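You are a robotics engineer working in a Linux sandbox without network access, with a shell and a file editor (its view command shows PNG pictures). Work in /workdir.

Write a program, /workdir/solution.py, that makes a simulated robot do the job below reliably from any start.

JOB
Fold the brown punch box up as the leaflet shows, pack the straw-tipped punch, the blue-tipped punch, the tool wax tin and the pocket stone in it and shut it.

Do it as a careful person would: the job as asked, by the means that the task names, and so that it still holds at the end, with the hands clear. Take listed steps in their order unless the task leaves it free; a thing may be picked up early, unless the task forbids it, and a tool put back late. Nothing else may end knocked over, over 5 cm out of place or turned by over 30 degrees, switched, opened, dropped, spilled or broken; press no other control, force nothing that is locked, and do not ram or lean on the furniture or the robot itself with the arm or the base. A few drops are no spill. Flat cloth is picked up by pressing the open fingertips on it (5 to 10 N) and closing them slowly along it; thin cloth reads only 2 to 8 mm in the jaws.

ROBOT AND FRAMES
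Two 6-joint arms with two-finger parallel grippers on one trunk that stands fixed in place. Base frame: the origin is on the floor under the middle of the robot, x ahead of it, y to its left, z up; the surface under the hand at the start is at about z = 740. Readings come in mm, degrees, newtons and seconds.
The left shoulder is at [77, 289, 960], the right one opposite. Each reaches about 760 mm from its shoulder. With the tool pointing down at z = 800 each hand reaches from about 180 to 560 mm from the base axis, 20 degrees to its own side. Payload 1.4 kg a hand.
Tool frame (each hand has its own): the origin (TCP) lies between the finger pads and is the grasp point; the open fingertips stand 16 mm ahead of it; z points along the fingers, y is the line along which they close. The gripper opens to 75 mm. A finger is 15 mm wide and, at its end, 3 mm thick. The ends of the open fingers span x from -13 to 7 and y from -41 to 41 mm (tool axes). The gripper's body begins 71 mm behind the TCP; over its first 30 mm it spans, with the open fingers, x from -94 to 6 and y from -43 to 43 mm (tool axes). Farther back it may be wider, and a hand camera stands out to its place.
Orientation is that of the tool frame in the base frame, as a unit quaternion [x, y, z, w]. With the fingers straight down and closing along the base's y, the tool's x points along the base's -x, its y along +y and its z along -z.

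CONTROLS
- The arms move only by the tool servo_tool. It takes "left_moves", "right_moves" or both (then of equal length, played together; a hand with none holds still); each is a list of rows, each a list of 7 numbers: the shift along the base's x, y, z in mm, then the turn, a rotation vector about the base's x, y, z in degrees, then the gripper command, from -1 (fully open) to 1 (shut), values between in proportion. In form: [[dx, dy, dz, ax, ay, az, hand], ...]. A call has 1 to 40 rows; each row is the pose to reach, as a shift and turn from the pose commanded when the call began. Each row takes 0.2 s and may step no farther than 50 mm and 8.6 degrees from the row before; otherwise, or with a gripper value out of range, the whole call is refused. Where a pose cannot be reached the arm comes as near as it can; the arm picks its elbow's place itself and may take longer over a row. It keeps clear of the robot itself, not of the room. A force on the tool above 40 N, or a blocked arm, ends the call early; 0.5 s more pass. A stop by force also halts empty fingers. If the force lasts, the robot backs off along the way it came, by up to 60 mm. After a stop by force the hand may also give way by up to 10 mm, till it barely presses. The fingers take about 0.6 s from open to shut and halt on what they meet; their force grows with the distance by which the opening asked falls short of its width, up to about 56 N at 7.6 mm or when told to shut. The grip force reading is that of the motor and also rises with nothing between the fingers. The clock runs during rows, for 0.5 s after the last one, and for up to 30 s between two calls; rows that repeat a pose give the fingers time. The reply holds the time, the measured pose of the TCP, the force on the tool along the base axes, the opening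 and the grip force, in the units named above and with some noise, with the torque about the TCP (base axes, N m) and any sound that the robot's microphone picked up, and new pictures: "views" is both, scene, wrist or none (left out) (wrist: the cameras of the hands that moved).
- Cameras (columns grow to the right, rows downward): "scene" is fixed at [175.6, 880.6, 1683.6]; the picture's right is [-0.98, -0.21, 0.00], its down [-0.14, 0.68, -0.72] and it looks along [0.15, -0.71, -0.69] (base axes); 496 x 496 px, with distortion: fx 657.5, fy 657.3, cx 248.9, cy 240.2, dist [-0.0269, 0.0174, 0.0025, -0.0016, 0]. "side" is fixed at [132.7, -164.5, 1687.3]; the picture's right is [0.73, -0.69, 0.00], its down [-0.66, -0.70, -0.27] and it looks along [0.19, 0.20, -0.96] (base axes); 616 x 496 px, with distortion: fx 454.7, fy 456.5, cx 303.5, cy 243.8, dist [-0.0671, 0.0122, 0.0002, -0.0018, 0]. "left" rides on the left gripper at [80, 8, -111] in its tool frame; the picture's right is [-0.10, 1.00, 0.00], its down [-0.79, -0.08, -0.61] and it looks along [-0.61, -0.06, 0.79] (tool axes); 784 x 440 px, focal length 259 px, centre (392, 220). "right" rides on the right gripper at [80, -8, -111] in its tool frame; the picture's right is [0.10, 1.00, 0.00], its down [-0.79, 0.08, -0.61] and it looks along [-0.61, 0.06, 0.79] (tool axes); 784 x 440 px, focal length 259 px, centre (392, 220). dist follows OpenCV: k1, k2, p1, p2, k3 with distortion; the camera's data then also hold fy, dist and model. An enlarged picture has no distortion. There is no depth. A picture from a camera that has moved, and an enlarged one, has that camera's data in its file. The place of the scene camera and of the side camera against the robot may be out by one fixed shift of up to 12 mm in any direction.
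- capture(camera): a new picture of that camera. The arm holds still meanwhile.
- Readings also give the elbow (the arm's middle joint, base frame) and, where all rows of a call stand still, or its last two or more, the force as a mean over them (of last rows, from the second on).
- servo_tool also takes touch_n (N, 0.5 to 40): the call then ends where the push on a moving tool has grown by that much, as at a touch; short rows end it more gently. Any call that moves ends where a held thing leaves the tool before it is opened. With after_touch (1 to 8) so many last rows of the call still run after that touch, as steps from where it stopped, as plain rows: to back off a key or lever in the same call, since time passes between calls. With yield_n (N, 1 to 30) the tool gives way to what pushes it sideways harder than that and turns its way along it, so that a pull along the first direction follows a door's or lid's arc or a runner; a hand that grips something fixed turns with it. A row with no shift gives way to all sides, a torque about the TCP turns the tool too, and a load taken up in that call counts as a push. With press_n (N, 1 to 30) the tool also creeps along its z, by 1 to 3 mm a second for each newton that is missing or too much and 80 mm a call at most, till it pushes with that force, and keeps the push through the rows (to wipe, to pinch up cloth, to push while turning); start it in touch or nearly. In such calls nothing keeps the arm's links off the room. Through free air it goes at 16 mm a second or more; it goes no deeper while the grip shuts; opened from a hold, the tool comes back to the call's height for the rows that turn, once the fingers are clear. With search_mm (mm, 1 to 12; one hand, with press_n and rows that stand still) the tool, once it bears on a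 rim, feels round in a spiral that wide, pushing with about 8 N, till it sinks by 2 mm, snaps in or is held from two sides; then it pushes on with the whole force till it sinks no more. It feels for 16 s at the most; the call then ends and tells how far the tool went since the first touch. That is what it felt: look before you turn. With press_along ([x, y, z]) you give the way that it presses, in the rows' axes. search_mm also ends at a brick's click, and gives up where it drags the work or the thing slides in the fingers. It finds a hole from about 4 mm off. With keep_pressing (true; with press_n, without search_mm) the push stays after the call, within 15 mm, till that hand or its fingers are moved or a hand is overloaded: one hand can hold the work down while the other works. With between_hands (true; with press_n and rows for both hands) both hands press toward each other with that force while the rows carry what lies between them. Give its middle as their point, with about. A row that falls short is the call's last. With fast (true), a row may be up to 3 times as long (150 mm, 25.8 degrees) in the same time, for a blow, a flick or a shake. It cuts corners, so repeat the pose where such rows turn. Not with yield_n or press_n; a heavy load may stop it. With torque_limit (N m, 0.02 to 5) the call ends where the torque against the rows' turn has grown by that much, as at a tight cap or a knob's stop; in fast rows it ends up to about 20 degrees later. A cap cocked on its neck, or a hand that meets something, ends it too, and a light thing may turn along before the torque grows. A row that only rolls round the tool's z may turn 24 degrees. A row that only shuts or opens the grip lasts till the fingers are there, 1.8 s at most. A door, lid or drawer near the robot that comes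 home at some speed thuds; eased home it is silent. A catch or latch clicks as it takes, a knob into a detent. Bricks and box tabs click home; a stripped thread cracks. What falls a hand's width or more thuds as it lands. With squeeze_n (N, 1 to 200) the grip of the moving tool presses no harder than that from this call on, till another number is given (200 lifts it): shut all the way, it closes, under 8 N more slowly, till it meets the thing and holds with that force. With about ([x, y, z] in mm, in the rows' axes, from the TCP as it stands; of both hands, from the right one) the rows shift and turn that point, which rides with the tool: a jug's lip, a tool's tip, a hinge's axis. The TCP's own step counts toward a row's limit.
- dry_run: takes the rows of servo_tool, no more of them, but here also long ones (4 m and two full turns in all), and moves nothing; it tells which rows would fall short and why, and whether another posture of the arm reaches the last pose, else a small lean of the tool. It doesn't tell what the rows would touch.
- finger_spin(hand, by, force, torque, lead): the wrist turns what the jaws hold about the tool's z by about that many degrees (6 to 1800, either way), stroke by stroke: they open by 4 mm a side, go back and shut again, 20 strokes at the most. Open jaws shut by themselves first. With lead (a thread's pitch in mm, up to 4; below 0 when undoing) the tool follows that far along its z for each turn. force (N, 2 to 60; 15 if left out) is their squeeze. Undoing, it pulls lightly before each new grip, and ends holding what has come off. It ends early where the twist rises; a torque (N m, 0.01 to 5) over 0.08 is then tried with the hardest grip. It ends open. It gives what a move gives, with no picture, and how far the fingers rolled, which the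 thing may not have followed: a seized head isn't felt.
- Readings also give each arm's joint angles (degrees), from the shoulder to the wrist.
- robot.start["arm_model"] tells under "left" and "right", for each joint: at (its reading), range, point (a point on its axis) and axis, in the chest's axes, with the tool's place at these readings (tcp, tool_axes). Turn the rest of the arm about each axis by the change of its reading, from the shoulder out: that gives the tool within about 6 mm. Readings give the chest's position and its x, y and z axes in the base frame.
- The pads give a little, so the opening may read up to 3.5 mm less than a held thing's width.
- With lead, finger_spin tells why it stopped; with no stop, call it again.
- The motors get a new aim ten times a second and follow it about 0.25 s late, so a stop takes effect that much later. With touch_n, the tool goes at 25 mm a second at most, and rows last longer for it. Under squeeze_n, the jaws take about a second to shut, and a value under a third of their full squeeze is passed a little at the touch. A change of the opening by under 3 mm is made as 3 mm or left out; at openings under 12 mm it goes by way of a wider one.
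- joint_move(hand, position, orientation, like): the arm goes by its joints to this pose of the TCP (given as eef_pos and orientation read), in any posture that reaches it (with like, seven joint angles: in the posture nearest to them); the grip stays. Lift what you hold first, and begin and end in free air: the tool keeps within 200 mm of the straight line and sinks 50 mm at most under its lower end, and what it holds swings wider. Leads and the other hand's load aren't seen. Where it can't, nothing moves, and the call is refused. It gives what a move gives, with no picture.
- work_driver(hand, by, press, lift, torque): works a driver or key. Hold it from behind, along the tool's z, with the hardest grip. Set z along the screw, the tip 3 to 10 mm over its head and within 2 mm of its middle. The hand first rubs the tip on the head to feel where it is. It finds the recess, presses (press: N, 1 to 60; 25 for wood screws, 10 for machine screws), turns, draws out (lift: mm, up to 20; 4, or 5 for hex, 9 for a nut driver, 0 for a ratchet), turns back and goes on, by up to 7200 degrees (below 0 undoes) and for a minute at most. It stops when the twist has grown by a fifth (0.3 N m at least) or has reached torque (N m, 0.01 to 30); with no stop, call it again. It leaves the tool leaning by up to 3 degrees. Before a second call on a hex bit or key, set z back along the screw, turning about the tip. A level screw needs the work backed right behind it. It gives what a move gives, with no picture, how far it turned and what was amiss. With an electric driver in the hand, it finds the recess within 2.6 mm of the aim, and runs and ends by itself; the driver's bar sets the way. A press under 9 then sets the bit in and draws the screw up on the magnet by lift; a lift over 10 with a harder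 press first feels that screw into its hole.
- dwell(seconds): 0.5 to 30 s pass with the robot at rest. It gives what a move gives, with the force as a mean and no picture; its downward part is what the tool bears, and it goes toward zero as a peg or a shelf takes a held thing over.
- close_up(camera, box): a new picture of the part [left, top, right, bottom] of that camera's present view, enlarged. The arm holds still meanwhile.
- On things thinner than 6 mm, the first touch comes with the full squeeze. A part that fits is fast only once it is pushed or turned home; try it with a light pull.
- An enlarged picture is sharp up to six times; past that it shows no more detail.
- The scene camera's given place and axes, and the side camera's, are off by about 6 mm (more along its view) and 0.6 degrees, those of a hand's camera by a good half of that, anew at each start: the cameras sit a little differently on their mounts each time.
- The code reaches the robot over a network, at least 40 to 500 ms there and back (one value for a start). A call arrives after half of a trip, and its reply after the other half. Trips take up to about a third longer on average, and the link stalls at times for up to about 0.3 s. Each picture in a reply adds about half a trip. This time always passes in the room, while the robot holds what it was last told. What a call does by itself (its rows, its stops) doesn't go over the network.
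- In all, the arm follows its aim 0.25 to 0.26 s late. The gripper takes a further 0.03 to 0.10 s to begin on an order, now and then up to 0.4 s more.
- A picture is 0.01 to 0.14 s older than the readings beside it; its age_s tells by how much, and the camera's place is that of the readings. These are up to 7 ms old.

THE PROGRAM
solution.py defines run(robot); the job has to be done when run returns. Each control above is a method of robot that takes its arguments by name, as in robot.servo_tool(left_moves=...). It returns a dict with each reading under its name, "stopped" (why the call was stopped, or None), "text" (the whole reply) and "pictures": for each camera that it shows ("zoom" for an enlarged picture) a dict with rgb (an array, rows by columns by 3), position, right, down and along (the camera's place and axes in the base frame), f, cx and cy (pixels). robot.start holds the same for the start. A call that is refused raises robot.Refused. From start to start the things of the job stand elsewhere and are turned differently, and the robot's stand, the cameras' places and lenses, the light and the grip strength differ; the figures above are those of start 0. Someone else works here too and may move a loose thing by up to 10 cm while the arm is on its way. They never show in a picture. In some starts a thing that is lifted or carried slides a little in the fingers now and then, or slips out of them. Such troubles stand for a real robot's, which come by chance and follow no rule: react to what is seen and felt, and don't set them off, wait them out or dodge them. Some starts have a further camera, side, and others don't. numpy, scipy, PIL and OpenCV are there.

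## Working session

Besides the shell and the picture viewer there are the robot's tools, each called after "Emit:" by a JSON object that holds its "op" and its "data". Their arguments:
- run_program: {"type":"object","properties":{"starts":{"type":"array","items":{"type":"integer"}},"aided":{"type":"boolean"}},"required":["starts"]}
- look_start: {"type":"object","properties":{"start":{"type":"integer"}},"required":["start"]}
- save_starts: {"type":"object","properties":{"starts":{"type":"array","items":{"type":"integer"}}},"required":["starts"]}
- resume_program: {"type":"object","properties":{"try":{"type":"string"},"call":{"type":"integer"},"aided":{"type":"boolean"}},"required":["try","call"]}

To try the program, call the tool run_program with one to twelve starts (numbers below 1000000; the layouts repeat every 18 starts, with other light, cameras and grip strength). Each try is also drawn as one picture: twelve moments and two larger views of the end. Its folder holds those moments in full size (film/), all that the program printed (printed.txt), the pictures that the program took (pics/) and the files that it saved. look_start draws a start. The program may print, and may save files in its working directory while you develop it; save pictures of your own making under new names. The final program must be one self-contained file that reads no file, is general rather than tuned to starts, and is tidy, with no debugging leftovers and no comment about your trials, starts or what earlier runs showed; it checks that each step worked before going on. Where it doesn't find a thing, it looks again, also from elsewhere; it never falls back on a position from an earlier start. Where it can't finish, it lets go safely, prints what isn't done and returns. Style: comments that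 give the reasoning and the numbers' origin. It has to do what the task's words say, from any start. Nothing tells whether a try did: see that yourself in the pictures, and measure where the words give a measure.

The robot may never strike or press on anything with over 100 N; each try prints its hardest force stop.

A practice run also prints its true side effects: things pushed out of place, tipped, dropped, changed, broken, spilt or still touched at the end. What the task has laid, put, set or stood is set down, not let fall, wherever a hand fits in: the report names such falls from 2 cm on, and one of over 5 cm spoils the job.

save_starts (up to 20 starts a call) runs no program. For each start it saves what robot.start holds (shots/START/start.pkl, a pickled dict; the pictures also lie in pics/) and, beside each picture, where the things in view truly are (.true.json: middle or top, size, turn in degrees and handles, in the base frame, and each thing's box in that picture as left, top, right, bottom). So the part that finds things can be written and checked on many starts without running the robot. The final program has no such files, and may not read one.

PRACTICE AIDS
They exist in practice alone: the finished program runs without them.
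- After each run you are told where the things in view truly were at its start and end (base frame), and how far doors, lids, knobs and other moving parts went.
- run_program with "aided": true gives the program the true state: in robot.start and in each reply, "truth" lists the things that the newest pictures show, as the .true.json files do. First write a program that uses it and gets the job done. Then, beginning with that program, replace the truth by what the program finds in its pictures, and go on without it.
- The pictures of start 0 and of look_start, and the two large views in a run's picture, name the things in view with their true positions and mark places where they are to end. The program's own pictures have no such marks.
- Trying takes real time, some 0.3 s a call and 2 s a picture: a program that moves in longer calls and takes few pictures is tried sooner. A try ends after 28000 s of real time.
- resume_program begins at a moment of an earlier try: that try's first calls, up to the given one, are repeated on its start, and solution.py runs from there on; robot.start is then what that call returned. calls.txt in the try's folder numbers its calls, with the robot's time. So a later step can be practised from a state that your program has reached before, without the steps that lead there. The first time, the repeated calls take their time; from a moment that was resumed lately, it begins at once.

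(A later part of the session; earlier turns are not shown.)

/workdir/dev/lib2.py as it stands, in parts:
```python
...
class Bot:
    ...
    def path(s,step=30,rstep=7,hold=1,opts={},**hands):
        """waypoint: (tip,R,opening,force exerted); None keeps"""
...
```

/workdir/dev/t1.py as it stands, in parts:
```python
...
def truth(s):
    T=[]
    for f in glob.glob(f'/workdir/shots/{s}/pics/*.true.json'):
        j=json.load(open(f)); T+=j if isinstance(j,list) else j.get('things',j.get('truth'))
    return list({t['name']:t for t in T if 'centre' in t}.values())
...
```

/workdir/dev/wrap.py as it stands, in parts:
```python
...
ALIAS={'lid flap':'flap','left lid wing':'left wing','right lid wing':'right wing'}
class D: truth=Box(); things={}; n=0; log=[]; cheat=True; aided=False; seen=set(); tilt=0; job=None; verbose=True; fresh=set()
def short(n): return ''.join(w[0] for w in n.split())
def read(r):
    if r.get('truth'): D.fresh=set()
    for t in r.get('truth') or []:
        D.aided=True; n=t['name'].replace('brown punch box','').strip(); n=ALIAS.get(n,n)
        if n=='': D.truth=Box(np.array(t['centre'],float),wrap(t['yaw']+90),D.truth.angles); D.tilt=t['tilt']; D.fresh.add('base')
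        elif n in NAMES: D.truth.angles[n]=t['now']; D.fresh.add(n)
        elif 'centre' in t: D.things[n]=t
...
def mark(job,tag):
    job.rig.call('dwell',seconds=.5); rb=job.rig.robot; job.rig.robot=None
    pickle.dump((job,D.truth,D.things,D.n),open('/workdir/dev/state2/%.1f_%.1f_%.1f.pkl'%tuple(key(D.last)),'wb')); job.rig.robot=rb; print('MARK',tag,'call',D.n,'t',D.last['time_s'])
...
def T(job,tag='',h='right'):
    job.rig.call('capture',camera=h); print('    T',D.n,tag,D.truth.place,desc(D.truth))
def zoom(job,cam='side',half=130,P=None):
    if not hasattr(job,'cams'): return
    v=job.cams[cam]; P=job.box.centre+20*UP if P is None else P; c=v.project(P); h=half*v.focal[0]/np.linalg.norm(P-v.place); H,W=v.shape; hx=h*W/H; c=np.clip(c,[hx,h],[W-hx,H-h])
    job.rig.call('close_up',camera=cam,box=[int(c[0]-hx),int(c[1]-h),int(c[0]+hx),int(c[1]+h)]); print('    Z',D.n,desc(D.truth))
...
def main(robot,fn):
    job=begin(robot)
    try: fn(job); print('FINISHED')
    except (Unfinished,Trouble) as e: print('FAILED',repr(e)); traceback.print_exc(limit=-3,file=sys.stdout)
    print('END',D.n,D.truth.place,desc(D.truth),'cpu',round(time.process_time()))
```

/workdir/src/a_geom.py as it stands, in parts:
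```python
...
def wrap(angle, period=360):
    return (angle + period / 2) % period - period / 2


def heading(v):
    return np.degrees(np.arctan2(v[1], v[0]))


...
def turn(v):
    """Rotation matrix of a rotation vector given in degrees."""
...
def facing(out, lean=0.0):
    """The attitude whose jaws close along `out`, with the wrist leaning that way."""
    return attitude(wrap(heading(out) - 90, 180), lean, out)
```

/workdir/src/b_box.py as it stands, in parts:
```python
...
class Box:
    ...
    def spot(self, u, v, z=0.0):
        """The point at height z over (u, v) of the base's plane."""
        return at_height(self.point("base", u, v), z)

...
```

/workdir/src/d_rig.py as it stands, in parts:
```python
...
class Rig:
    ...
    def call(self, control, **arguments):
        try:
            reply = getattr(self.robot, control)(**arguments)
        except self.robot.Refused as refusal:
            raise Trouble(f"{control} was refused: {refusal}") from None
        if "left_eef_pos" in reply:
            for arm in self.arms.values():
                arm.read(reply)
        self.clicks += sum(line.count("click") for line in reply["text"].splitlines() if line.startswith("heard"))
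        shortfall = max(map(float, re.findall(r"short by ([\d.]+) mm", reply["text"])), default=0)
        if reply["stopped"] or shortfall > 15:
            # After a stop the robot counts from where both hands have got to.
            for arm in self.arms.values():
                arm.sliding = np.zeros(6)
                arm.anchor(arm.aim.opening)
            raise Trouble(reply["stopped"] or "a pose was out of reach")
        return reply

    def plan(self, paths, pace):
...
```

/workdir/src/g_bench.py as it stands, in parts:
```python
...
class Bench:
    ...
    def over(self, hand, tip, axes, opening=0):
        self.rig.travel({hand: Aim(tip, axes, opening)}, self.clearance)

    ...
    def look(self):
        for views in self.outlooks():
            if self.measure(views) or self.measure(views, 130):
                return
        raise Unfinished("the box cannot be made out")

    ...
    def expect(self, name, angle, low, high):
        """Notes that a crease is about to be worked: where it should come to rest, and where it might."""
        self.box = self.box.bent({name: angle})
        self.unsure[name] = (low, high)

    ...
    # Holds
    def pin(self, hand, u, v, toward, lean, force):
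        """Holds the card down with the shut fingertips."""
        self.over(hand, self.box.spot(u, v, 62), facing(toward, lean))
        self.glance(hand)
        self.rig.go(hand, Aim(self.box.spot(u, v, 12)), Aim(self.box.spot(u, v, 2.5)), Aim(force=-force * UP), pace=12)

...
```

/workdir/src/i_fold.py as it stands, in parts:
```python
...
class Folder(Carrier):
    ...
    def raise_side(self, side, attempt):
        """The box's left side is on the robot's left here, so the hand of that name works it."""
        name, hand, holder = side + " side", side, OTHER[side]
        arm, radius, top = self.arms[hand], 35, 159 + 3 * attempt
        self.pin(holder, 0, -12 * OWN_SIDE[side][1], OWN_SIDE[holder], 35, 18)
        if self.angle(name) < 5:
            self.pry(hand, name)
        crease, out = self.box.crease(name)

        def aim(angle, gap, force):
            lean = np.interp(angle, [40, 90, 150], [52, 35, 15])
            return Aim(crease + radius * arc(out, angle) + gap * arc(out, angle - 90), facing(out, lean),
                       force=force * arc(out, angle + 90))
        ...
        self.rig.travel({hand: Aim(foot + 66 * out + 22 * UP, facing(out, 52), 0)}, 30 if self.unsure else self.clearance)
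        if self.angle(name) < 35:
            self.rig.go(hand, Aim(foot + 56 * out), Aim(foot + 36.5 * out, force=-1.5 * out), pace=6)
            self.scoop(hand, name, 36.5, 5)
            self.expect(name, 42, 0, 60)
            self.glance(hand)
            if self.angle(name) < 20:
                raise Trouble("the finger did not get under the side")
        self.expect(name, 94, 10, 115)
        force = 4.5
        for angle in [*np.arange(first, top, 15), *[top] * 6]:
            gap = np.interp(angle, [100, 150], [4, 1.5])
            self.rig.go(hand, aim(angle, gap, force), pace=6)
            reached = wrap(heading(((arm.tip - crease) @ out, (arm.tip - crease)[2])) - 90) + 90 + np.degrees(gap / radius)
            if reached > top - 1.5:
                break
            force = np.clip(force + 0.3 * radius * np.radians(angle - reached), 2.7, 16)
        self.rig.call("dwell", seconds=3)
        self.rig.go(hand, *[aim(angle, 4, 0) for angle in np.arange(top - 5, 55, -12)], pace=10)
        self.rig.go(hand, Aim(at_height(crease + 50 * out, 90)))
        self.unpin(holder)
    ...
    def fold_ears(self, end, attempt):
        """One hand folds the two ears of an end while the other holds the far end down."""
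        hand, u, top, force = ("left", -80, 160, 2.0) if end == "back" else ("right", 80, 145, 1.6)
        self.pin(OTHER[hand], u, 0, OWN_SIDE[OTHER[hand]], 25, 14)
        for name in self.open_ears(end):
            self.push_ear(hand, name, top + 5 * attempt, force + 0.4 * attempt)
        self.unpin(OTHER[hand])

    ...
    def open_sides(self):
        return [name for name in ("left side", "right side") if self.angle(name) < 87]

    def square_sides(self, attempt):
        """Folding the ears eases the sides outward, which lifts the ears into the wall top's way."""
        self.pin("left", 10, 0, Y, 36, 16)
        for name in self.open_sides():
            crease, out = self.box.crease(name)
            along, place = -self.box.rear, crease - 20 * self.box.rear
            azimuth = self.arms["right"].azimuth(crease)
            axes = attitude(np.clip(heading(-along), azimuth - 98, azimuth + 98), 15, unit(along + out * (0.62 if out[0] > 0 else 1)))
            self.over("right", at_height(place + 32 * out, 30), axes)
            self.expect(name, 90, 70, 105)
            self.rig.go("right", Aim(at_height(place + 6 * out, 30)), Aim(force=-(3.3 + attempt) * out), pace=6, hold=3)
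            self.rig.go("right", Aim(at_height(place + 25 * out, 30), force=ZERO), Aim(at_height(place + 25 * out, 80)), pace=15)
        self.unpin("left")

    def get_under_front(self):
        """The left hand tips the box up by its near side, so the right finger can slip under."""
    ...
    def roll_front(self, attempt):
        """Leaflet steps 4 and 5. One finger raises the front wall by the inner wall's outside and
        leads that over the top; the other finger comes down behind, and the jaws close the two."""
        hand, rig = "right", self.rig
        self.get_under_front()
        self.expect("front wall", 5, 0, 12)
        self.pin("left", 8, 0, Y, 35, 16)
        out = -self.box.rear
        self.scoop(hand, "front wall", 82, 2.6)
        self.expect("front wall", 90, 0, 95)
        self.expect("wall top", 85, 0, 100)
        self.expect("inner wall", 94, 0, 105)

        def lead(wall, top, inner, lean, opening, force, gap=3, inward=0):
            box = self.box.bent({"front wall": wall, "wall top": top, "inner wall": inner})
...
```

```bash
cd /workdir; cat runs/060_start13/printed.txt | cut -c1-220 | tail -50; grep -n "def " dev/st3.py dev/st4.py
```

```text
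  190 persist/look ok n410 0.84 d[-3.3  2.4  0.7] rs=93-1 rfe=-39+39 rbe=-39+39 CHEAT
MARK raising the left side #0 call 191 t 308.6
  193 pin/glance ok n201 0.93 d[-5.   2.1  0.8] rfe=-39-5
  196 pry/glance ok n111 0.93 d[-4.4 -0.3  0.7] rfe=-39-5
  206 raise_side/glance ok n159 0.88 d[-4.4 -2.3  0.6] ls=47-2
  226 persist/look ok n450 0.78 d[-3.4  1.6  0.3] ls=93-0 lfe=-38+38 lbe=-38+38 CHEAT
MARK turning the box #0 call 227 t 371.1
  230 pinch/glance ok n226 0.85 d[-3.3  2.   0.3] 
  241 persist/look ok n631 0.92 d[-1.1  0.6  0.8] ls=93+4
MARK folding the back ears #0 call 242 t 398.0
  245 pin/glance ok n296 0.84 d[-1.3 -0.4  0.6] ls=93+4
  249 push_ear/glance ok n235 0.84 d[2.2 0.5 0.9] ls=93+5
  257 push_ear/glance ok n320 0.92 d[-0.6  0.   1.1] lfe=-38-4 rbe=89+11 CHEAT
  265 persist/look ok n631 0.89 d[-2.5  0.9  0.8] ls=82+5 lbe=94+1
MARK folding the front ears #0 call 266 t 460.4
  268 pin/glance ok n303 0.92 d[-3.2 -0.9  0.6] ls=82+4
  271 push_ear/glance ok n239 0.82 d[ 1.3 -1.   0.6] ls=82+8
  277 push_ear/glance ok n202 0.81 d[-0.9  2.3  0.6] rfe=82-2
  287 persist/look ok n623 0.86 d[-1.3  0.9  0.7] ls=82+4 lfe=83-5
MARK squaring the sides #0 call 288 t 519.6
  291 pin/glance ok n223 0.82 d[-2.1  0.5  0.7] ls=82+4 lfe=83-7
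  !! 297 servo_tool ['the left forearm leant on something, up to 9 N'] None
  306 persist/look ok n652 0.88 d[-1.4 -0.4  0.7] ls=92+4 lfe=83-5 rs=83+0 rbe=71+17 CHEAT
MARK squaring the sides #1 call 307 t 557.2
  311 pin/glance ok n234 0.90 d[-1.5  1.2  0.9] lfe=83-6
  !! 313 servo_tool ['the left forearm leant on something, up to 6 N'] None
  !! 316 servo_tool ['right hand out of reach, approached as far as the arm can: row 4 (row 4: the arm would meet the other arm; short by 6.0 mm and 0.0 degrees)'] None
  !! 317 servo_tool ['the left forearm leant on something, up to 8 N'] None
  323 persist/look ok n667 0.91 d[-2.2  0.2  0.7] lfe=83-6 rs=78+1
MARK squaring the sides #2 call 324 t 587.9
  327 pin/glance ok n236 0.93 d[-2.2  1.3  0.8] lfe=83-6
  !! 329 servo_tool ['the left forearm leant on something, up to 6 N'] None
  !! 333 servo_tool ['the left forearm leant on something, up to 6 N'] None
  339 persist/look ok n582 0.88 d[-2.4  0.3  0.9] rs=78+0
MARK squaring the sides #3 call 340 t 618.6
  343 pin/glance ok n216 0.89 d[-1.8  1.8  1. ] 
  !! 345 servo_tool ['the left forearm leant on something, up to 10 N'] stopped in row 19 (left hand): the arm was blocked (hand on something outside); the commanded pose is now the measured one
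squaring the sides: stopped in row 19 (left hand): the arm was blocked (hand on something outside); the commanded pose is now the measured one; trying again
  354 persist/look ok n546 0.86 d[-1.1  1.   0.5] 
FAILED Unfinished('squaring the sides')
Traceback (most recent call last):
  File "/workdir/src/i_fold.py", line 298, in fold
    self.persist("squaring the sides", self.square_sides, lambda: not self.open_sides())
    ~~~~~~~~~~~~^^^^^^^^^^^^^^^^^^^^^^^^^^^^^^^^^^^^^^^^^^^^^^^^^^^^^^^^^^^^^^^^^^^^^^^^
  File "/workdir/dev/wrap.py", line 67, in persist
    return _persist(self,what,act2,done,tries)
  File "/workdir/src/g_bench.py", line 101, in persist
    raise Unfinished(what)
g_bench.Unfinished: squaring the sides
END 354 [399. -44.  96.] ls=92 lfe=83 lbe=94 rs=77 rfe=82 rbe=71 cpu 54
dev/st3.py:2:def J1(h,p): return az(p-[60,300 if h=='left' else -300,0])
dev/st3.py:3:def turnbox(b,h,name,c,yaw):
dev/st3.py:11:def ear(b,name,top=145,F=1.8):
dev/st3.py:15:    def W(a,w=-5,z=0,f=0):
dev/st3.py:22:def front1(b):
dev/st3.py:31:def front2(b):
dev/st3.py:33:    def W(fw,sg,lean,F,g=0,s=30,w=-4):
dev/st3.py:44:def pry(b,h,name,L,T,top=26,N=12,curl=0,da=4):
dev/st3.py:49:    def W(a,T): return (H+out*3+R(a)*arc(out,a),None,None,-N*np.interp(a,[15,35],[1,.45 if curl else 1])*arc(out,a)+T*arc(out,a+90))
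dev/st3.py:59:def front1(b):
dev/st3.py:65:def scoop(b,h,name,L,T):
dev/st3.py:72:def front1(b):
dev/st3.py:77:def scoop(b,h,name,L,T,z=4,depth=10):
dev/st3.py:82:def swing(b,h,H,out,a0,a1,r,F,lean,da=15,Fmax=16,step=6):
dev/st3.py:91:def side(b,name,top=159):
dev/st3.py:105:def nudge(b,h,name):
dev/st3.py:110:def ears(b):
dev/st3.py:117:def ear(b,name,top=145,F=1.8):
dev/st3.py:120:    def W(a,w=4,z=0,f=0):
dev/st3.py:129:def nudge(b,name):
dev/st3.py:133:def ears(b):
dev/st3.py:139:def ear(b,name,top=143,F=1.6):
dev/st3.py:144:    def W(a,w=4,z=0,f=0):
dev/st3.py:151:def nudge(b,h,name):
dev/st3.py:156:def ears(b):
dev/st3.py:165:def sounds(b): return [l for l in b.last['text'].split('\n') if 'sound' in l or 'click' in l or 'heard' in l]
dev/st3.py:166:def front2(b):
dev/st3.py:168:    def W(fw,t1,t2,lean,F,g,s=29,w=-3,Fi=0):
dev/st3.py:173:    def D(z,lean,g,Fd): return (B.at('',-65.5,0,z-1.5)-arc(out,-lean)*g/2,att(yaw,lean,out),g,-Fd*UP-3*out)
dev/st3.py:183:def unpin(b,h):
dev/st3.py:185:def unpin(b,h):
dev/st4.py:2:def jaws(b,h,o,n=4,**k):
dev/st4.py:4:def holdfront(b,F=12):
dev/st4.py:7:def slide(b,c,yaw,F=12):
dev/st4.py:13:def back(b):
dev/st4.py:16:    def W(bw,lid,s,lean,F,w=-3.5):
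dev/st4.py:23:def wpose(B,name,th,beta=18,r=27,s=192,up=0):
dev/st4.py:27:def wing(b,name,top=168):
dev/st4.py:36:def back(b):
dev/st4.py:38:    def W(bw,lid,s,lean,F,w=-3.5):
dev/st4.py:48:def letgo(b,h='right',o=30,up=70):
dev/st4.py:50:def flap(b,top=108):
dev/st4.py:53:    def W(el,r=13,up=0): return (Hf+arc(out,el)*(r+up),att(yaw,90-el,out))
dev/st4.py:60:def put(b,h,name,u,v):
dev/st4.py:68:def pack(b):
dev/st4.py:71:def lidW(B,bw,lid,s,lean,F,g=0,w=-3.5,Fx=0):
dev/st4.py:74:def shut1(b):
dev/st4.py:82:def shut2(b,r=27,s=175):
dev/st4.py:84:    def FW(bw,l,f,lean,F,w=-3.5):
dev/st4.py:93:def shut3(b,s=175):
dev/st4.py:100:def shut2(b,r=31,s=175):
dev/st4.py:102:    def FW(bw,l,f,lean,F,w=-3.5):
dev/st4.py:120:def shut2(b,r=29,s=175):
dev/st4.py:122:    def FW(bw,l,f,lean,F,w=-3.5):
```

```bash
cd /workdir; sed -n 137,190p dev/st3.py; echo ------; sed -n 1,12p dev/st4.py; sed -n 23,80p dev/st4.py; sed -n 120,150p dev/st4.py; ls runs/060_start13; ls runs/060_start13/pics | tail -30
```

```text
        pin(b,g,B.c-out*12,-out,F=12)
        ear(b,s+' front ear'); ear(b,s+' back ear'); nudge(b,s+' side'); unpin(b,g)
def ear(b,name,top=143,F=1.6):
    B=b.box; side=HINGE[name][0]; out=B.hinge(side)[1]
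    su,sv=HINGE[name][2][0],np.sign(HINGE[name][1][1]); H=B.at('',HINGE[name][1][0],sv*76.5); d=B.frame('')[0][:,0]*su; far=out[0]>0
    h='left' if d[1]>0 else 'right'; sg=np.sign(np.cross(d,-out)[2]); j=J1(h,H); phi0=j+wrap(az(d)+sg*90-j,180)-sg*90
    lv=(out*.53+d*.85) if far else (out+d)*.707
    def W(a,w=4,z=0,f=0):
        e=d*np.cos(np.radians(a))-out*np.sin(np.radians(a)); n=-d*np.sin(np.radians(a))-out*np.cos(np.radians(a))
        return (flat(H+e*37-n*w,np.interp(a,[30,70],[14,27])+z),att(np.clip(phi0+sg*a,j-98,j+98),np.interp(a,[60,110],[22,3]),lv),0,f*n)
    a=min(B.a[name],0)-10; p,R=W(a,16,50)[:2]
    b.over(h,p,R,0,z=90); b.go(h,W(a,16),step=15)
    b.go(h,*[W(x,f=F) for x in np.linspace(a,top,16)],step=8); b.call('dwell',seconds=2); b.cap(h,'over'); b.show('',[h])
    b.go(h,*[W(x,8) for x in np.linspace(top,70,6)],W(70,8,60),step=10); b.cap(h,'rest')
def nudge(b,h,name):
    B=b.box; H,out=B.hinge(name); j=J1(h,H); d=B.frame('')[0][:,0]*(1 if h=='left' else -1)
    R=att(np.clip(az(d),j-98,j+98),15,(out*.53+d*.85) if out[0]>0 else (out+d)*.707); p=H+d*20
    b.over(h,flat(p+out*32,30),R,0,z=80); b.go(h,(flat(p+out*6,30),),(None,None,None,-3*out),step=6,hold=3); b.cap(h,'nudge')
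    b.go(h,(flat(p+out*25,30),None,None,Z),(flat(p+out*25,80),),step=15); b.cap(h,'nudged')
def ears(b):
    B=b.box
    b.go('right',(flat(B.at('',-120,0),130),att(0)))
    pin(b,'right',B.at('',-80,0),-Y,25,14)
    ear(b,'right back ear'); ear(b,'left back ear')
    unpin(b,'right'); pin(b,'left',B.at('',80,0),Y,25,14)
    ear(b,'right front ear'); ear(b,'left front ear');  b.go('right',(flat(B.at('',-120,0),110),att(0))); unpin(b,'left')
    pin(b,'left',B.at('',0,0),Y,30,16)
    nudge(b,'right','left side'); nudge(b,'right','right side'); b.go('right',(flat(B.at('',-170,0),110),att(0)))
def sounds(b): return [l for l in b.last['text'].split('\n') if 'sound' in l or 'click' in l or 'heard' in l]
def front2(b):
    B=b.box; h='right'; H,out=B.hinge('front wall'); yaw=wrap(az(out)-90,180)
    def W(fw,t1,t2,lean,F,g,s=29,w=-3,Fi=0):
        o=dict(front_wall=fw,wall_top=t1,inner_wall=t2); R,t=B.frame('inner wall',**o)
        return (B.at('inner wall',-115.8-s,0,w,**o)+arc(out,-lean)*(g/2+1.5*(g>0)),att(yaw,lean,out),g,F*R[:,2]-Fi*out)
    b.go(h,W(45,6,6,48,2.6,0),W(55,6,6,42,2.6,21),W(65,6,6,38,2.6,42),W(90,6,6,35,3,42),step=6); b.cap(h,'up')
    b.go(h,W(90,25,12,32,4,42),W(90,50,12,28,4,42,Fi=1),W(90,78,12,22,4,42,w=-2,Fi=2),step=6,hold=3); b.cap(h,'level'); b.show('',[h]); b.look()
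    def D(z,lean,g,Fd): return (B.at('',-65.5,0,z-1.5)-arc(out,-lean)*g/2,att(yaw,lean,out),g,-Fd*UP-3*out)
    for a in ((32,12,39,7),(28,4,36,9),(24,0,36,9)):
        b.go(h,D(*a),step=4,hold=3); b.cap(h,f'down {a}'); b.show('',[h])
    unpin(b,'left'); b.go(h,(b.tip(h)[0],None,None,-1*UP)); b.cap(h,'unpinned')
    b.call('servo_tool',right_moves=[[0,0,0,0,0,0,1]]*6,squeeze_n=200); b.grip[h]=0; b.cap(h,'shut'); b.show('',[h]); print(sorted(k for k in b.last if 'left' not in k and 'right' not in k))
    b.call('dwell',seconds=1); b.cap(h,'shut')
    b.go(h,(None,None,None,-12*UP),hold=4); b.cap(h,'pressed'); b.show('',[h]); b.go(h,(None,None,None,Z))
    b.go(h,(None,None,30,Z),hold=4); b.cap(h,'released'); b.go(h,(b.aim(h)[0]+50*UP,)); b.cap(h,'free')
    b.go(h,(B.at('',-59,0,60),None,0),(B.at('',-59,0,48),),(None,None,None,-8*UP),hold=3,step=8); b.cap(h,'top8'); b.go(h,(None,None,None,-18*UP),hold=3); b.cap(h,'top18'); b.show('',[h])
    b.go(h,(None,None,None,Z),(B.at('',-59,0,100),)); b.cap(h,'free')
def unpin(b,h):
    p,R=b.tip(h); b.go(h,(p,None,None,-6*UP),(None,None,None,Z),(p-R[:,2]*85,),step=15)
def unpin(b,h):
    p,R=b.tip(h); R2=turn(np.cross(UP,-R[:,2]*[1,1,0])/np.hypot(*R[:2,2]),7)@R
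    b.go(h,(p,R2,None,-6*UP),(p+3*UP,None,None,Z),(p-R[:,2]*85,),step=15)
------
from st3 import *
def jaws(b,h,o,n=4,**k):
    b.call('servo_tool',**{h+'_moves':[[0,0,0,0,0,0,1-2*o/75]]*n},**k); b.grip[h]=o
def holdfront(b,F=12):
    B=b.box; h='right'; R=att(wrap(B.yaw-90,180)); p=B.at('',-60.6,0,20)
    b.over(h,p+45*UP,R,34,z=80); e=b.settle(h); b.go(h,(p+e,),step=12); jaws(b,h,0,squeeze_n=40); b.go(h,(None,None,None,-F*UP))
def slide(b,c,yaw,F=12):
    B=b.box; h='right'; b.go(h,(None,None,None,Z))
    for it in range(2):
        p,R=b.aim(h); d=np.r_[c-B.c[:2],0]; dy=wrap(yaw-B.yaw)
        b.go(h,*[(B.c+d*k+Rz(dy*k)@(p-B.c),Rz(dy*k)@R) for k in np.linspace(0,1,5 if it==0 else 2)[1:]],step=12,hold=2); b.cap(h,'slid')
    b.go(h,(None,None,None,-F*UP))
def wpose(B,name,th,beta=18,r=27,s=192,up=0):
    sv=np.sign(HINGE[name][1][1]); o={name.replace(' ','_'):th}; R,t=B.frame(name,**o); c,n=np.cos(np.radians(beta)),np.sin(np.radians(beta))
    S=R[:,0]; e=R[:,1]*sv; z=-(c*S+n*e); x=-c*e+n*S
    return B.at(name,s,sv*(71.8+r),**o)-z*up,np.c_[x,np.cross(z,x),z]
def wing(b,name,top=168):
    B=b.box; h='left'; a=B.a[name]; p,R=wpose(B,name,a,up=42)
    b.over(h,p,R,40,z=250); e=b.settle(h); b.cap(h,'before')
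    W=lambda th,**k:(wpose(B,name,th,**k)[0]+e,wpose(B,name,th,**k)[1])
    b.go(h,W(a),step=12); jaws(b,h,0,squeeze_n=200); b.cap(h,'pinched')
    import copy; B=copy.deepcopy(B)
    for x0,x1 in ((a,90),(90,135),(135,top)):
        b.go(h,*[W(x) for x in np.linspace(x0,x1,7)],step=8,hold=2); b.cap(h,f'roll {x1}'); b.show('',[h])
    b.go(h,*[W(x) for x in np.linspace(top,92,7)],step=8,hold=2); jaws(b,h,22); b.go(h,W(92,up=75),step=15); b.cap(h,'rest')
def back(b):
    B=b.box; h='left'; H,out=B.hinge('back wall'); yaw=wrap(az(out)-90,180)
    def W(bw,lid,s,lean,F,w=-3.5):
        o=dict(back_wall=bw,lid=lid); R,t=B.frame('lid' if s>109 else 'back wall',**o)
        return (R@[s,0,w]+t,att(yaw,lean,out),0,F*R[:,2])
    b.over(h,flat(H+out*225,30),att(yaw,55,out),0); p0,R0=b.aim('right'); T=turn(np.cross(out,UP),11); E=B.at('',-65,0)
    b.go('right',(None,None,None,Z),(E+T@(p0-E)+12*UP,T@R0),step=10,hold=3); b.cap(h,'lifted'); b.look(half=200)
    b.go(h,(flat(H+out*215,8),),(flat(H+out*178,8),),step=10); b.go(h,W(10,2,243,55,0),step=10)
    b.go('right',(p0,R0),(None,None,None,-12*UP),step=10); b.cap(h,'under')
    b.go(h,W(25,6,240,55,.8),W(40,12,235,55,1),W(55,22,220,55,1.3),step=12); b.cap(h,'half')
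    b.go(h,W(70,22,180,55,2),W(80,20,140,55,3),W(88,16,112,55,5),W(90,16,100,55,7.5),step=10,hold=4); b.cap(h,'up'); b.show('',[h])
    b.go(h,W(90,16,100,60,0,-20),W(90,0,105,62,0,-130),step=12); b.go(h,(b.aim(h)[0]+out*30+UP*150,att(yaw,30,out))); b.cap(h,'free'); b.look()
def letgo(b,h='right',o=30,up=70):
    b.go(h,(None,None,None,Z)); jaws(b,h,o,squeeze_n=200); b.go(h,(b.aim(h)[0]+up*UP,))
def flap(b,top=108):
    import copy; B=copy.deepcopy(b.box); h='right'; out=B.frame('')[0][:,0]; yaw=wrap(B.yaw-90,180); eps=B.a['back wall']+B.a['lid']
    Hf=B.hinge('lid flap')[0]
    def W(el,r=13,up=0): return (Hf+arc(out,el)*(r+up),att(yaw,90-el,out))
    p=B.at('lid flap',227.9+13,0)+out*6; R=att(yaw,-3,out)
    b.over(h,p+45*UP,R,50,z=215); e=b.settle(h); b.go(h,(p+e,),step=12); b.cap(h,'around'); jaws(b,h,0,squeeze_n=30); b.cap(h,'pinched')
    for e0,e1 in ((93,125),(125,eps+top)):
        b.go(h,*[(W(x)[0]+e,W(x)[1]) for x in np.linspace(e0,e1,5)],step=8,hold=2); b.cap(h,f'bent {e1}'); b.show('',[h])
    b.look()
    b.go(h,*[(W(x)[0]+e,W(x)[1]) for x in np.linspace(eps+top,eps+60,5)],step=8); jaws(b,h,30,squeeze_n=200); b.go(h,W(eps+60,up=70)); b.cap(h,'rest')
def put(b,h,name,u,v):
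    B=b.box; t=b.items[name]; c=np.array(t['centre'],float); yaw=wrap(t['yaw'],180) if 'tin' not in name else 0; w=t['size'][1]
    b.over(h,flat(c,45),att(yaw),w+24,z=175 if h=='left' else 90); e=b.settle(h)
    b.go(h,(flat(c,3)+e,),step=12); jaws(b,h,0,5,squeeze_n=25)
    to=B.at('',u,v); R=att(wrap(B.yaw-90,180))
    b.go(h,(flat(c,60),),step=15); b.call('dwell',seconds=1); b.show(name,[h])
    b.over(h,flat(to,70),R,z=175 if h=='left' else 80); e=b.settle(h)
    b.go(h,(flat(to,5)+e,),step=8); jaws(b,h,w+8,squeeze_n=200); b.go(h,(flat(to,90),)); b.cap(h,'put')
def pack(b):
    put(b,'left','straw-tipped punch',38,0); put(b,'left','blue-tipped punch',14,0); b.over('left',P3(400,260,175),None,z=175)
    put(b,'right','tool wax tin',-23,38); put(b,'right','pocket stone',-28,-24)
def lidW(B,bw,lid,s,lean,F,g=0,w=-3.5,Fx=0):
    out=B.frame('')[0][:,0]; R,t=B.frame('lid',back_wall=bw,lid=lid)
    return (R@[s,0,w]+t,att(wrap(B.yaw-90,180),lean,out),g,F*R[:,2]-Fx*out)
def shut1(b):
    B=b.box; h='left'; out=B.frame('')[0][:,0]; yaw=wrap(B.yaw-90,180); bw,l=B.a['back wall'],B.a['lid']
    W=lambda *a,**k:lidW(B,*a,**k)
    b.over('right',B.at('',-72,0,12),att(yaw,55,-out),0,z=80)
    b.over(h,W(bw,l,235,62,0,w=-75)[0]+out*30,W(bw,l,215,62,0)[1],0,z=190); b.go(h,W(bw,l,215,62,0,w=-25),step=15); b.cap(h,'behind')
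    for a in ((bw,l,215,62,0),(60,13,205,58,1.2),(80,25,190,52,1.8),(88,40,180,48,2.5),(90,52,175,42,3),(90,62,175,38,3.3)):
        b.go(h,W(*a),step=10,hold=2); b.cap('right',str(a))
def shut2(b,r=29,s=175):
    B=b.box; out=B.frame('')[0][:,0]; yaw=wrap(B.yaw-90,180)
    def FW(bw,l,f,lean,F,w=-3.5):
        R,t=B.frame('lid flap',back_wall=bw,lid=l,lid_flap=f)
        return (R@[227.9+r,0,w]+t,att(yaw,lean,-out),0,F*R[:,2])
    l,f=B.a['lid'],B.a['lid flap']
    p=FW(90,l,f,40,0,w=-20)
    b.go('right',(B.at('',-110,0,60),),(p[0]-out*30,p[1]),p,step=15); b.settle('right'); b.cap('right','above'); b.show()
    b.go('right',FW(90,l,f,40,1),step=5)
    for f,l,F,N in ((70,61,3,3),(85,62,4,3),(100,63,5,3),(115,64,5.5,3),(116,70,5.5,3.5),(112,77,5.5,4),(105,80,5,5)):
        w=FW(90,l,f,np.interp(f,[56,104],[40,55]),F)
        b.path(right=[w],left=[lidW(B,90,l,s,38,N,Fx=max(0,w[3]@out-2))],step=5,hold=1); b.cap('right',f'{f} {l}'); b.show()
    b.look(cam='side',half=110)
    b.path(right=[(B.at('',-54,0,49),None,None,2*out)],left=[lidW(B,90,85,s,38,7,Fx=1)],step=5,hold=2); b.cap('right',f'deep'); b.show()
calls.txt
film
film.png
pics
printed.txt
solution.py
views.pkl
316_right.json
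316_right.png
326_left.json
326_left.png
327_right.json
327_right.png
331_left.json
331_left.png
346_left.json
346_left.png
347_right.json
347_right.png
353_left.json
353_left.png
364_left.json
364_left.png
365_right.json
365_right.png
370_left.json
370_left.png
381_left.json
381_left.png
382_right.json
382_right.png
387_left.json
387_left.png
397_left.json
397_left.png
398_right.json
398_right.png
```

View /workdir/start0/pics/000_side.png

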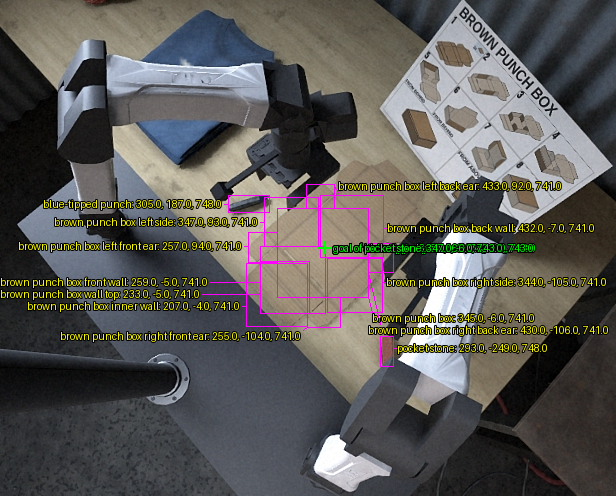

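```bash
cd /workdir; python3 - <<'E'
import re
s=open('src/i_fold.py').read()
s=s.replace("""        self.expect(name, 94, 10, 115)
        force = 4.5""","""        self.expect(name, 94, 10, 115)
        # Past the upright the ears catch on the flat walls and are bent backward.
        for end in ("front", "back"):
            self.expect(f"{side} {end} ear", -39, -65, 5)
        force = 4.5""")
s=s.replace("""        self.pin("left", 10, 0, Y, 36, 16)
        for name in self.open_sides():""","""        self.pin("left", 5, 0, Y, 33, 16)
        for name in ("left side", "right side"):""")
s=s.replace("np.clip(heading(-along), azimuth - 98","np.clip(heading(along), azimuth - 98")
open('src/i_fold.py','w').write(s)
E
cat > solution.py <<'E'
import sys; sys.path[:0]=['/workdir/dev']
from wrap import *
def f(job):
    job.square_sides(0); job.look(); T(job); mark(job,'squared')
    job.get_under_front(); T(job,'under'); zoom(job); mark(job,'under')
def run(robot): main(robot,f)
E
```

```text
(no output)
```

Emit:
{"op": "resume_program", "data": {"try": "060_start13", "call": 288, "aided": true}}

```text
start 13: the program ran to its end; ended at 584 s after 39 calls; force stops 0; side effects: punch box inner is still touched; picture: runs/061_start13/film.png
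truly, at the start (base frame, mm): brown punch box middle [360.0, -50.0, 741.0], turned -93.0 degrees; straw-tipped punch middle [471.0, 128.0, 749.0], turned -31.0 degrees; brown punch box inside top [361.0, -50.0, 743.0], turned -93.0 degrees; blue-tipped punch middle [395.0, 243.0, 748.0], turned -146.0 degrees; tool wax tin middle [406.0, -231.0, 749.0], turned -53.0 degrees; pocket stone middle [499.0, -212.0, 748.0], turned -100.0 degrees; brown punch box right side middle [354.0, -149.0, 741.0], turned to -0.0 degrees (shut 90.0, open 0.0); brown punch box left front ear middle [276.0, 54.0, 741.0], turned to -0.0 degrees (shut 90.0, open 0.0); brown punch box left side middle [365.0, 49.0, 741.0], turned to -0.0 degrees (shut 90.0, open 0.0); brown punch box right back ear middle [440.0, -154.0, 741.0], turned to 0.0 degrees (shut 90.0, open 0.0); brown punch box right front ear middle [265.0, -144.0, 741.0], turned to -0.0 degrees (shut 90.0, open 0.0); brown punch box left back ear middle [451.0, 44.0, 741.0], turned to 0.0 degrees (shut 90.0, open 0.0); brown punch box front wall middle [273.0, -45.0, 741.0], turned to -0.0 degrees (shut 90.0, open 0.0); brown punch box back wall middle [446.0, -55.0, 741.0], turned to -0.0 degrees (shut 90.0, open 0.0); brown punch box wall top middle [247.0, -44.0, 741.0], turned to -0.0 degrees (shut 90.0, open 0.0); brown punch box inner wall middle [222.0, -42.0, 741.0], turned to -0.0 degrees (shut 90.0, open 0.0)
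truly, at the end (base frame, mm): brown punch box middle [386.0, -50.0, 744.0], turned 0.0 degrees; straw-tipped punch middle [527.0, 249.0, 749.0], turned -91.0 degrees; brown punch box inside top [386.0, -48.0, 746.0], turned 0.0 degrees; blue-tipped punch middle [398.0, 330.0, 748.0], turned 179.0 degrees; tool wax tin middle [328.0, -313.0, 749.0], turned -52.0 degrees; pocket stone middle [509.0, -222.0, 748.0], turned -90.0 degrees; brown punch box inner wall middle [386.0, -188.0, 754.0], turned to 1.9 degrees (shut 90.0, open 0.0); brown punch box wall top middle [386.0, -162.0, 750.0], turned to 2.0 degrees (shut 90.0, open 0.0); brown punch box front wall middle [386.0, -136.0, 748.0], turned to 2.2 degrees (shut 90.0, open 0.0); brown punch box left side middle [310.0, -49.0, 767.0], turned to 91.7 degrees (shut 90.0, open 0.0); brown punch box left front ear middle [338.0, -113.0, 768.0], turned to 83.2 degrees (shut 90.0, open 0.0); brown punch box left back ear middle [336.0, 10.0, 764.0], turned to 94.4 degrees (shut 90.0, open 0.0); brown punch box right front ear middle [437.0, -114.0, 772.0], turned to 82.1 degrees (shut 90.0, open 0.0); brown punch box back wall middle [386.0, 37.0, 742.0], turned to 1.2 degrees (shut 90.0, open 0.0); brown punch box right back ear middle [441.0, 17.0, 767.0], turned to 77.1 degrees (shut 90.0, open 0.0); brown punch box right side middle [465.0, -49.0, 767.0], turned to 82.6 degrees (shut 90.0, open 0.0)
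truly, parts that move: brown punch box right side turns from 90 (shut) to 0 (open) degrees: -0 at the start, -0 to 159.2 on the way, 82.6 at the end; brown punch box left front ear turns from 90 (shut) to 0 (open) degrees: -0 at the start, -71.8 to 147.7 on the way, 83.2 at the end; brown punch box left side turns from 90 (shut) to 0 (open) degrees: -0 at the start, -0 to 158.7 on the way, 91.7 at the end; brown punch box right back ear turns from 90 (shut) to 0 (open) degrees: 0 at the start, -73.2 to 157.3 on the way, 77.1 at the end; brown punch box right front ear turns from 90 (shut) to 0 (open) degrees: -0 at the start, -73.3 to 146.3 on the way, 82.1 at the end; brown punch box left back ear turns from 90 (shut) to 0 (open) degrees: 0 at the start, -71.8 to 167.2 on the way, 94.4 at the end; brown punch box front wall turns from 90 (shut) to 0 (open) degrees: -0 at the start, -0.3 to 4.3 on the way, 2.2 at the end; brown punch box back wall turns from 90 (shut) to 0 (open) degrees: -0 at the start, -0.8 to 2.1 on the way, 1.2 at the end
  292 pin/glance ok n260 0.89 d[-4.2  1.5  0.8] ls=82+7 lfe=83-9 CHEAT
  308 f/look ok n631 0.87 d[-0.8  0.7  0.4] ls=92+4 rs=83+0 rbe=77+11 CHEAT
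    T 309  [386. -52.  90.] ls=92 lfe=83 lbe=94 rs=83 rfe=82 rbe=77
MARK squared call 310 t 557.5
  316 pinch/glance ok n201 0.91 d[-2.5  0.   0.3] ls=92+7
    T 325 under [386. -50.  90.] fw=2 wt=2 iw=2 bw=1 ls=92 lfe=83 lbe=94 rs=83 rfe=82 rbe=77
    Z 326 fw=2 wt=2 iw=2 bw=1 ls=92 lfe=83 lbe=94 rs=83 rfe=82 rbe=77
MARK under call 327 t 583.5
FINISHED
END 327 [386. -50.  90.] fw=2 wt=2 iw=2 bw=1 ls=92 lfe=83 lbe=94 rs=83 rfe=82 rbe=77 cpu 3
```

```bash
cd /workdir; grep -l "front2" runs/*/solution.py | tail -3; cat $(grep -l "front2" runs/*/solution.py | tail -2); grep -n -A8 "^def pin" dev/st2.py | tail -12; ls runs/061_start13/pics runs/061_start13/film
```

```text
runs/039_start13/solution.py
runs/040_start13/solution.py
runs/041_start13/solution.py
import sys; sys.path.insert(0,'/workdir/dev')
from st3 import *
def run(robot):
    b=Bot(robot); B=b.box
    front2(b); b.mark('front')
import sys; sys.path.insert(0,'/workdir/dev')
from st3 import *
def run(robot):
    b=Bot(robot); B=b.box
    front2(b); b.mark('front')
21:def pin(b,h,p,toward,lean=35,F=18,yaw=None):
22-    yaw=wrap(az(toward)-90,180) if yaw is None else yaw
23-    b.over(h,flat(p,55),att(yaw,lean,toward),0,z=100); b.go(h,(flat(p,12),),(flat(p,2),),(None,None,None,-F*UP),step=12)
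24-def unpin(b,h):
25-    p=b.tip(h)[0]; b.go(h,(p,None,None,-6*UP),(None,None,None,Z),(p+70*UP,),step=15)
26-def pry(b,h,name,L,T,top=26,N=12):
27-    """friction lift of the free edge"""
28-    g=OTHER[h]; H,out=b.box.hinge(name); H=flat(H,0); yaw=wrap(az(out)-90,180); F0=b.F[g]
29-    b.over(h,H+out*(L+12)+20*UP,att(yaw),0,z=70)
runs/061_start13/film:
00_0s.png
01_45s.png
02_78s.png
03_101s.png
04_130s.png
05_163s.png
06_195s.png
07_246s.png
08_306s.png
09_381s.png
10_471s.png
11_584s.png

runs/061_start13/pics:
333_left.json
333_left.png
349_left.json
349_left.png
350_right.json
350_right.png
351_right.json
351_right.png
359_left.json
359_left.png
368_right.json
368_right.png
369_zoom.json
369_zoom.png
```

View /workdir/runs/061_start13/film.png

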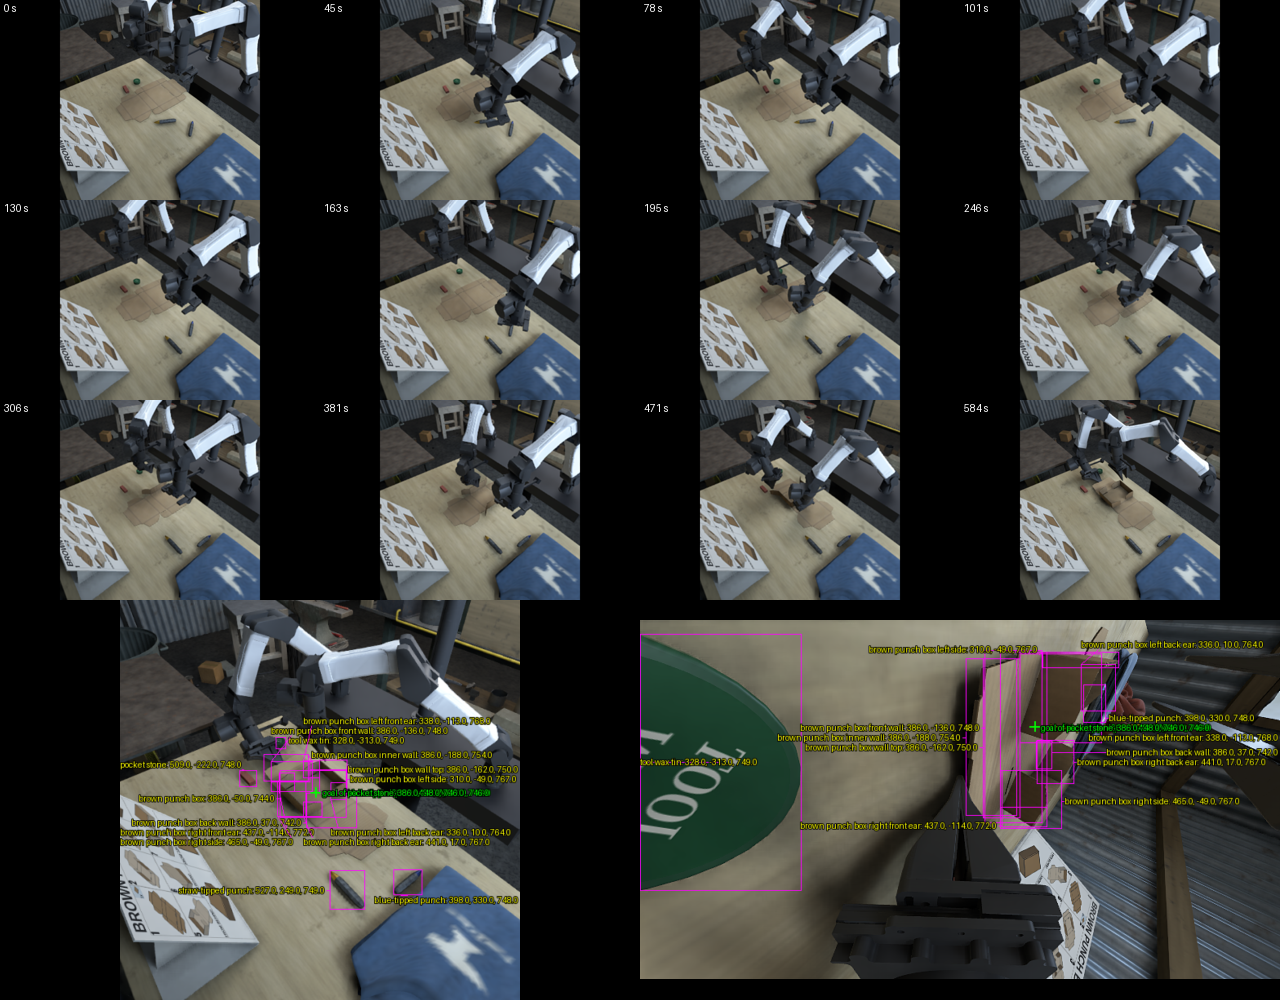

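```bash
cd /workdir; python3 - <<'E'
s=open('src/g_bench.py').read()
s=s.replace('''    def pin(self, hand, u, v, toward, lean, force):
        """Holds the card down with the shut fingertips."""
        self.over(hand, self.box.spot(u, v, 62), facing(toward, lean))''','''    def pin(self, hand, u, v, lean, force, pitch=0):
        """Holds the card down with the shut fingertips. The wrist leans to the hand's own side,
        and by `pitch` toward the robot, which lifts the gripper's rail over upright walls."""
        self.over(hand, self.box.spot(u, v, 62), turn(-Y * pitch) @ facing(OWN_SIDE[hand], lean))''')
open('src/g_bench.py','w').write(s)
s=open('src/i_fold.py').read()
s=s.replace('self.pin(holder, 0, -12 * OWN_SIDE[side][1], OWN_SIDE[holder], 35, 18)','self.pin(holder, 0, -12 * OWN_SIDE[side][1], 35, 18)')
s=s.replace('self.pin(OTHER[hand], u, 0, OWN_SIDE[OTHER[hand]], 25, 14)','self.pin(OTHER[hand], u, 0, 25, 14)')
s=s.replace('self.pin("left", 5, 0, Y, 33, 16)','self.pin("left", 8, 0, 28, 16, 14)')
s=s.replace('self.pin("left", 8, 0, Y, 35, 16)','self.pin("left", 12, 0, 32, 16, 14)')
open('src/i_fold.py','w').write(s)
E
cat > solution.py <<'E'
import sys; sys.path[:0]=['/workdir/dev']
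from wrap import *
def f(job):
    D.trace=True
    job.square_sides(0); job.look(); T(job); mark(job,'squared')
    job.roll_front(0); job.look(); T(job,'rolled'); zoom(job); mark(job,'rolled')
def run(robot): main(robot,f)
E
python3 - <<'E'
s=open('/workdir/dev/wrap.py').read()
s=s.replace("fresh=set()\n","fresh=set(); trace=False; prev=None\n",1)
s=s.replace("            return r\n        return f","""            if D.trace and name=='servo_tool':
                read(s.r.capture(camera=D.trace if isinstance(D.trace,str) else 'side')); D.n+=1
                fr=sys._getframe(1); 
                while fr.f_code.co_filename.endswith('d_rig.py'): fr=fr.f_back
                now=dict(D.truth.angles); pl=D.truth.place; pv=D.prev or ({k:0 for k in now},pl*0); ch=' '.join(f'{short(k)}={a:.0f}' for k,a in now.items() if abs(a-pv[0][k])>1.5)
                if ch or abs(wrap(pl-pv[1])).max()>1.5: print('    ~',D.n,fr.f_code.co_name,fr.f_lineno,pl if abs(wrap(pl-pv[1])).max()>1.5 else '',ch); D.prev=(now,pl)
            return r
        return f""")
open('/workdir/dev/wrap.py','w').write(s)
E
```

```text
(no output)
```

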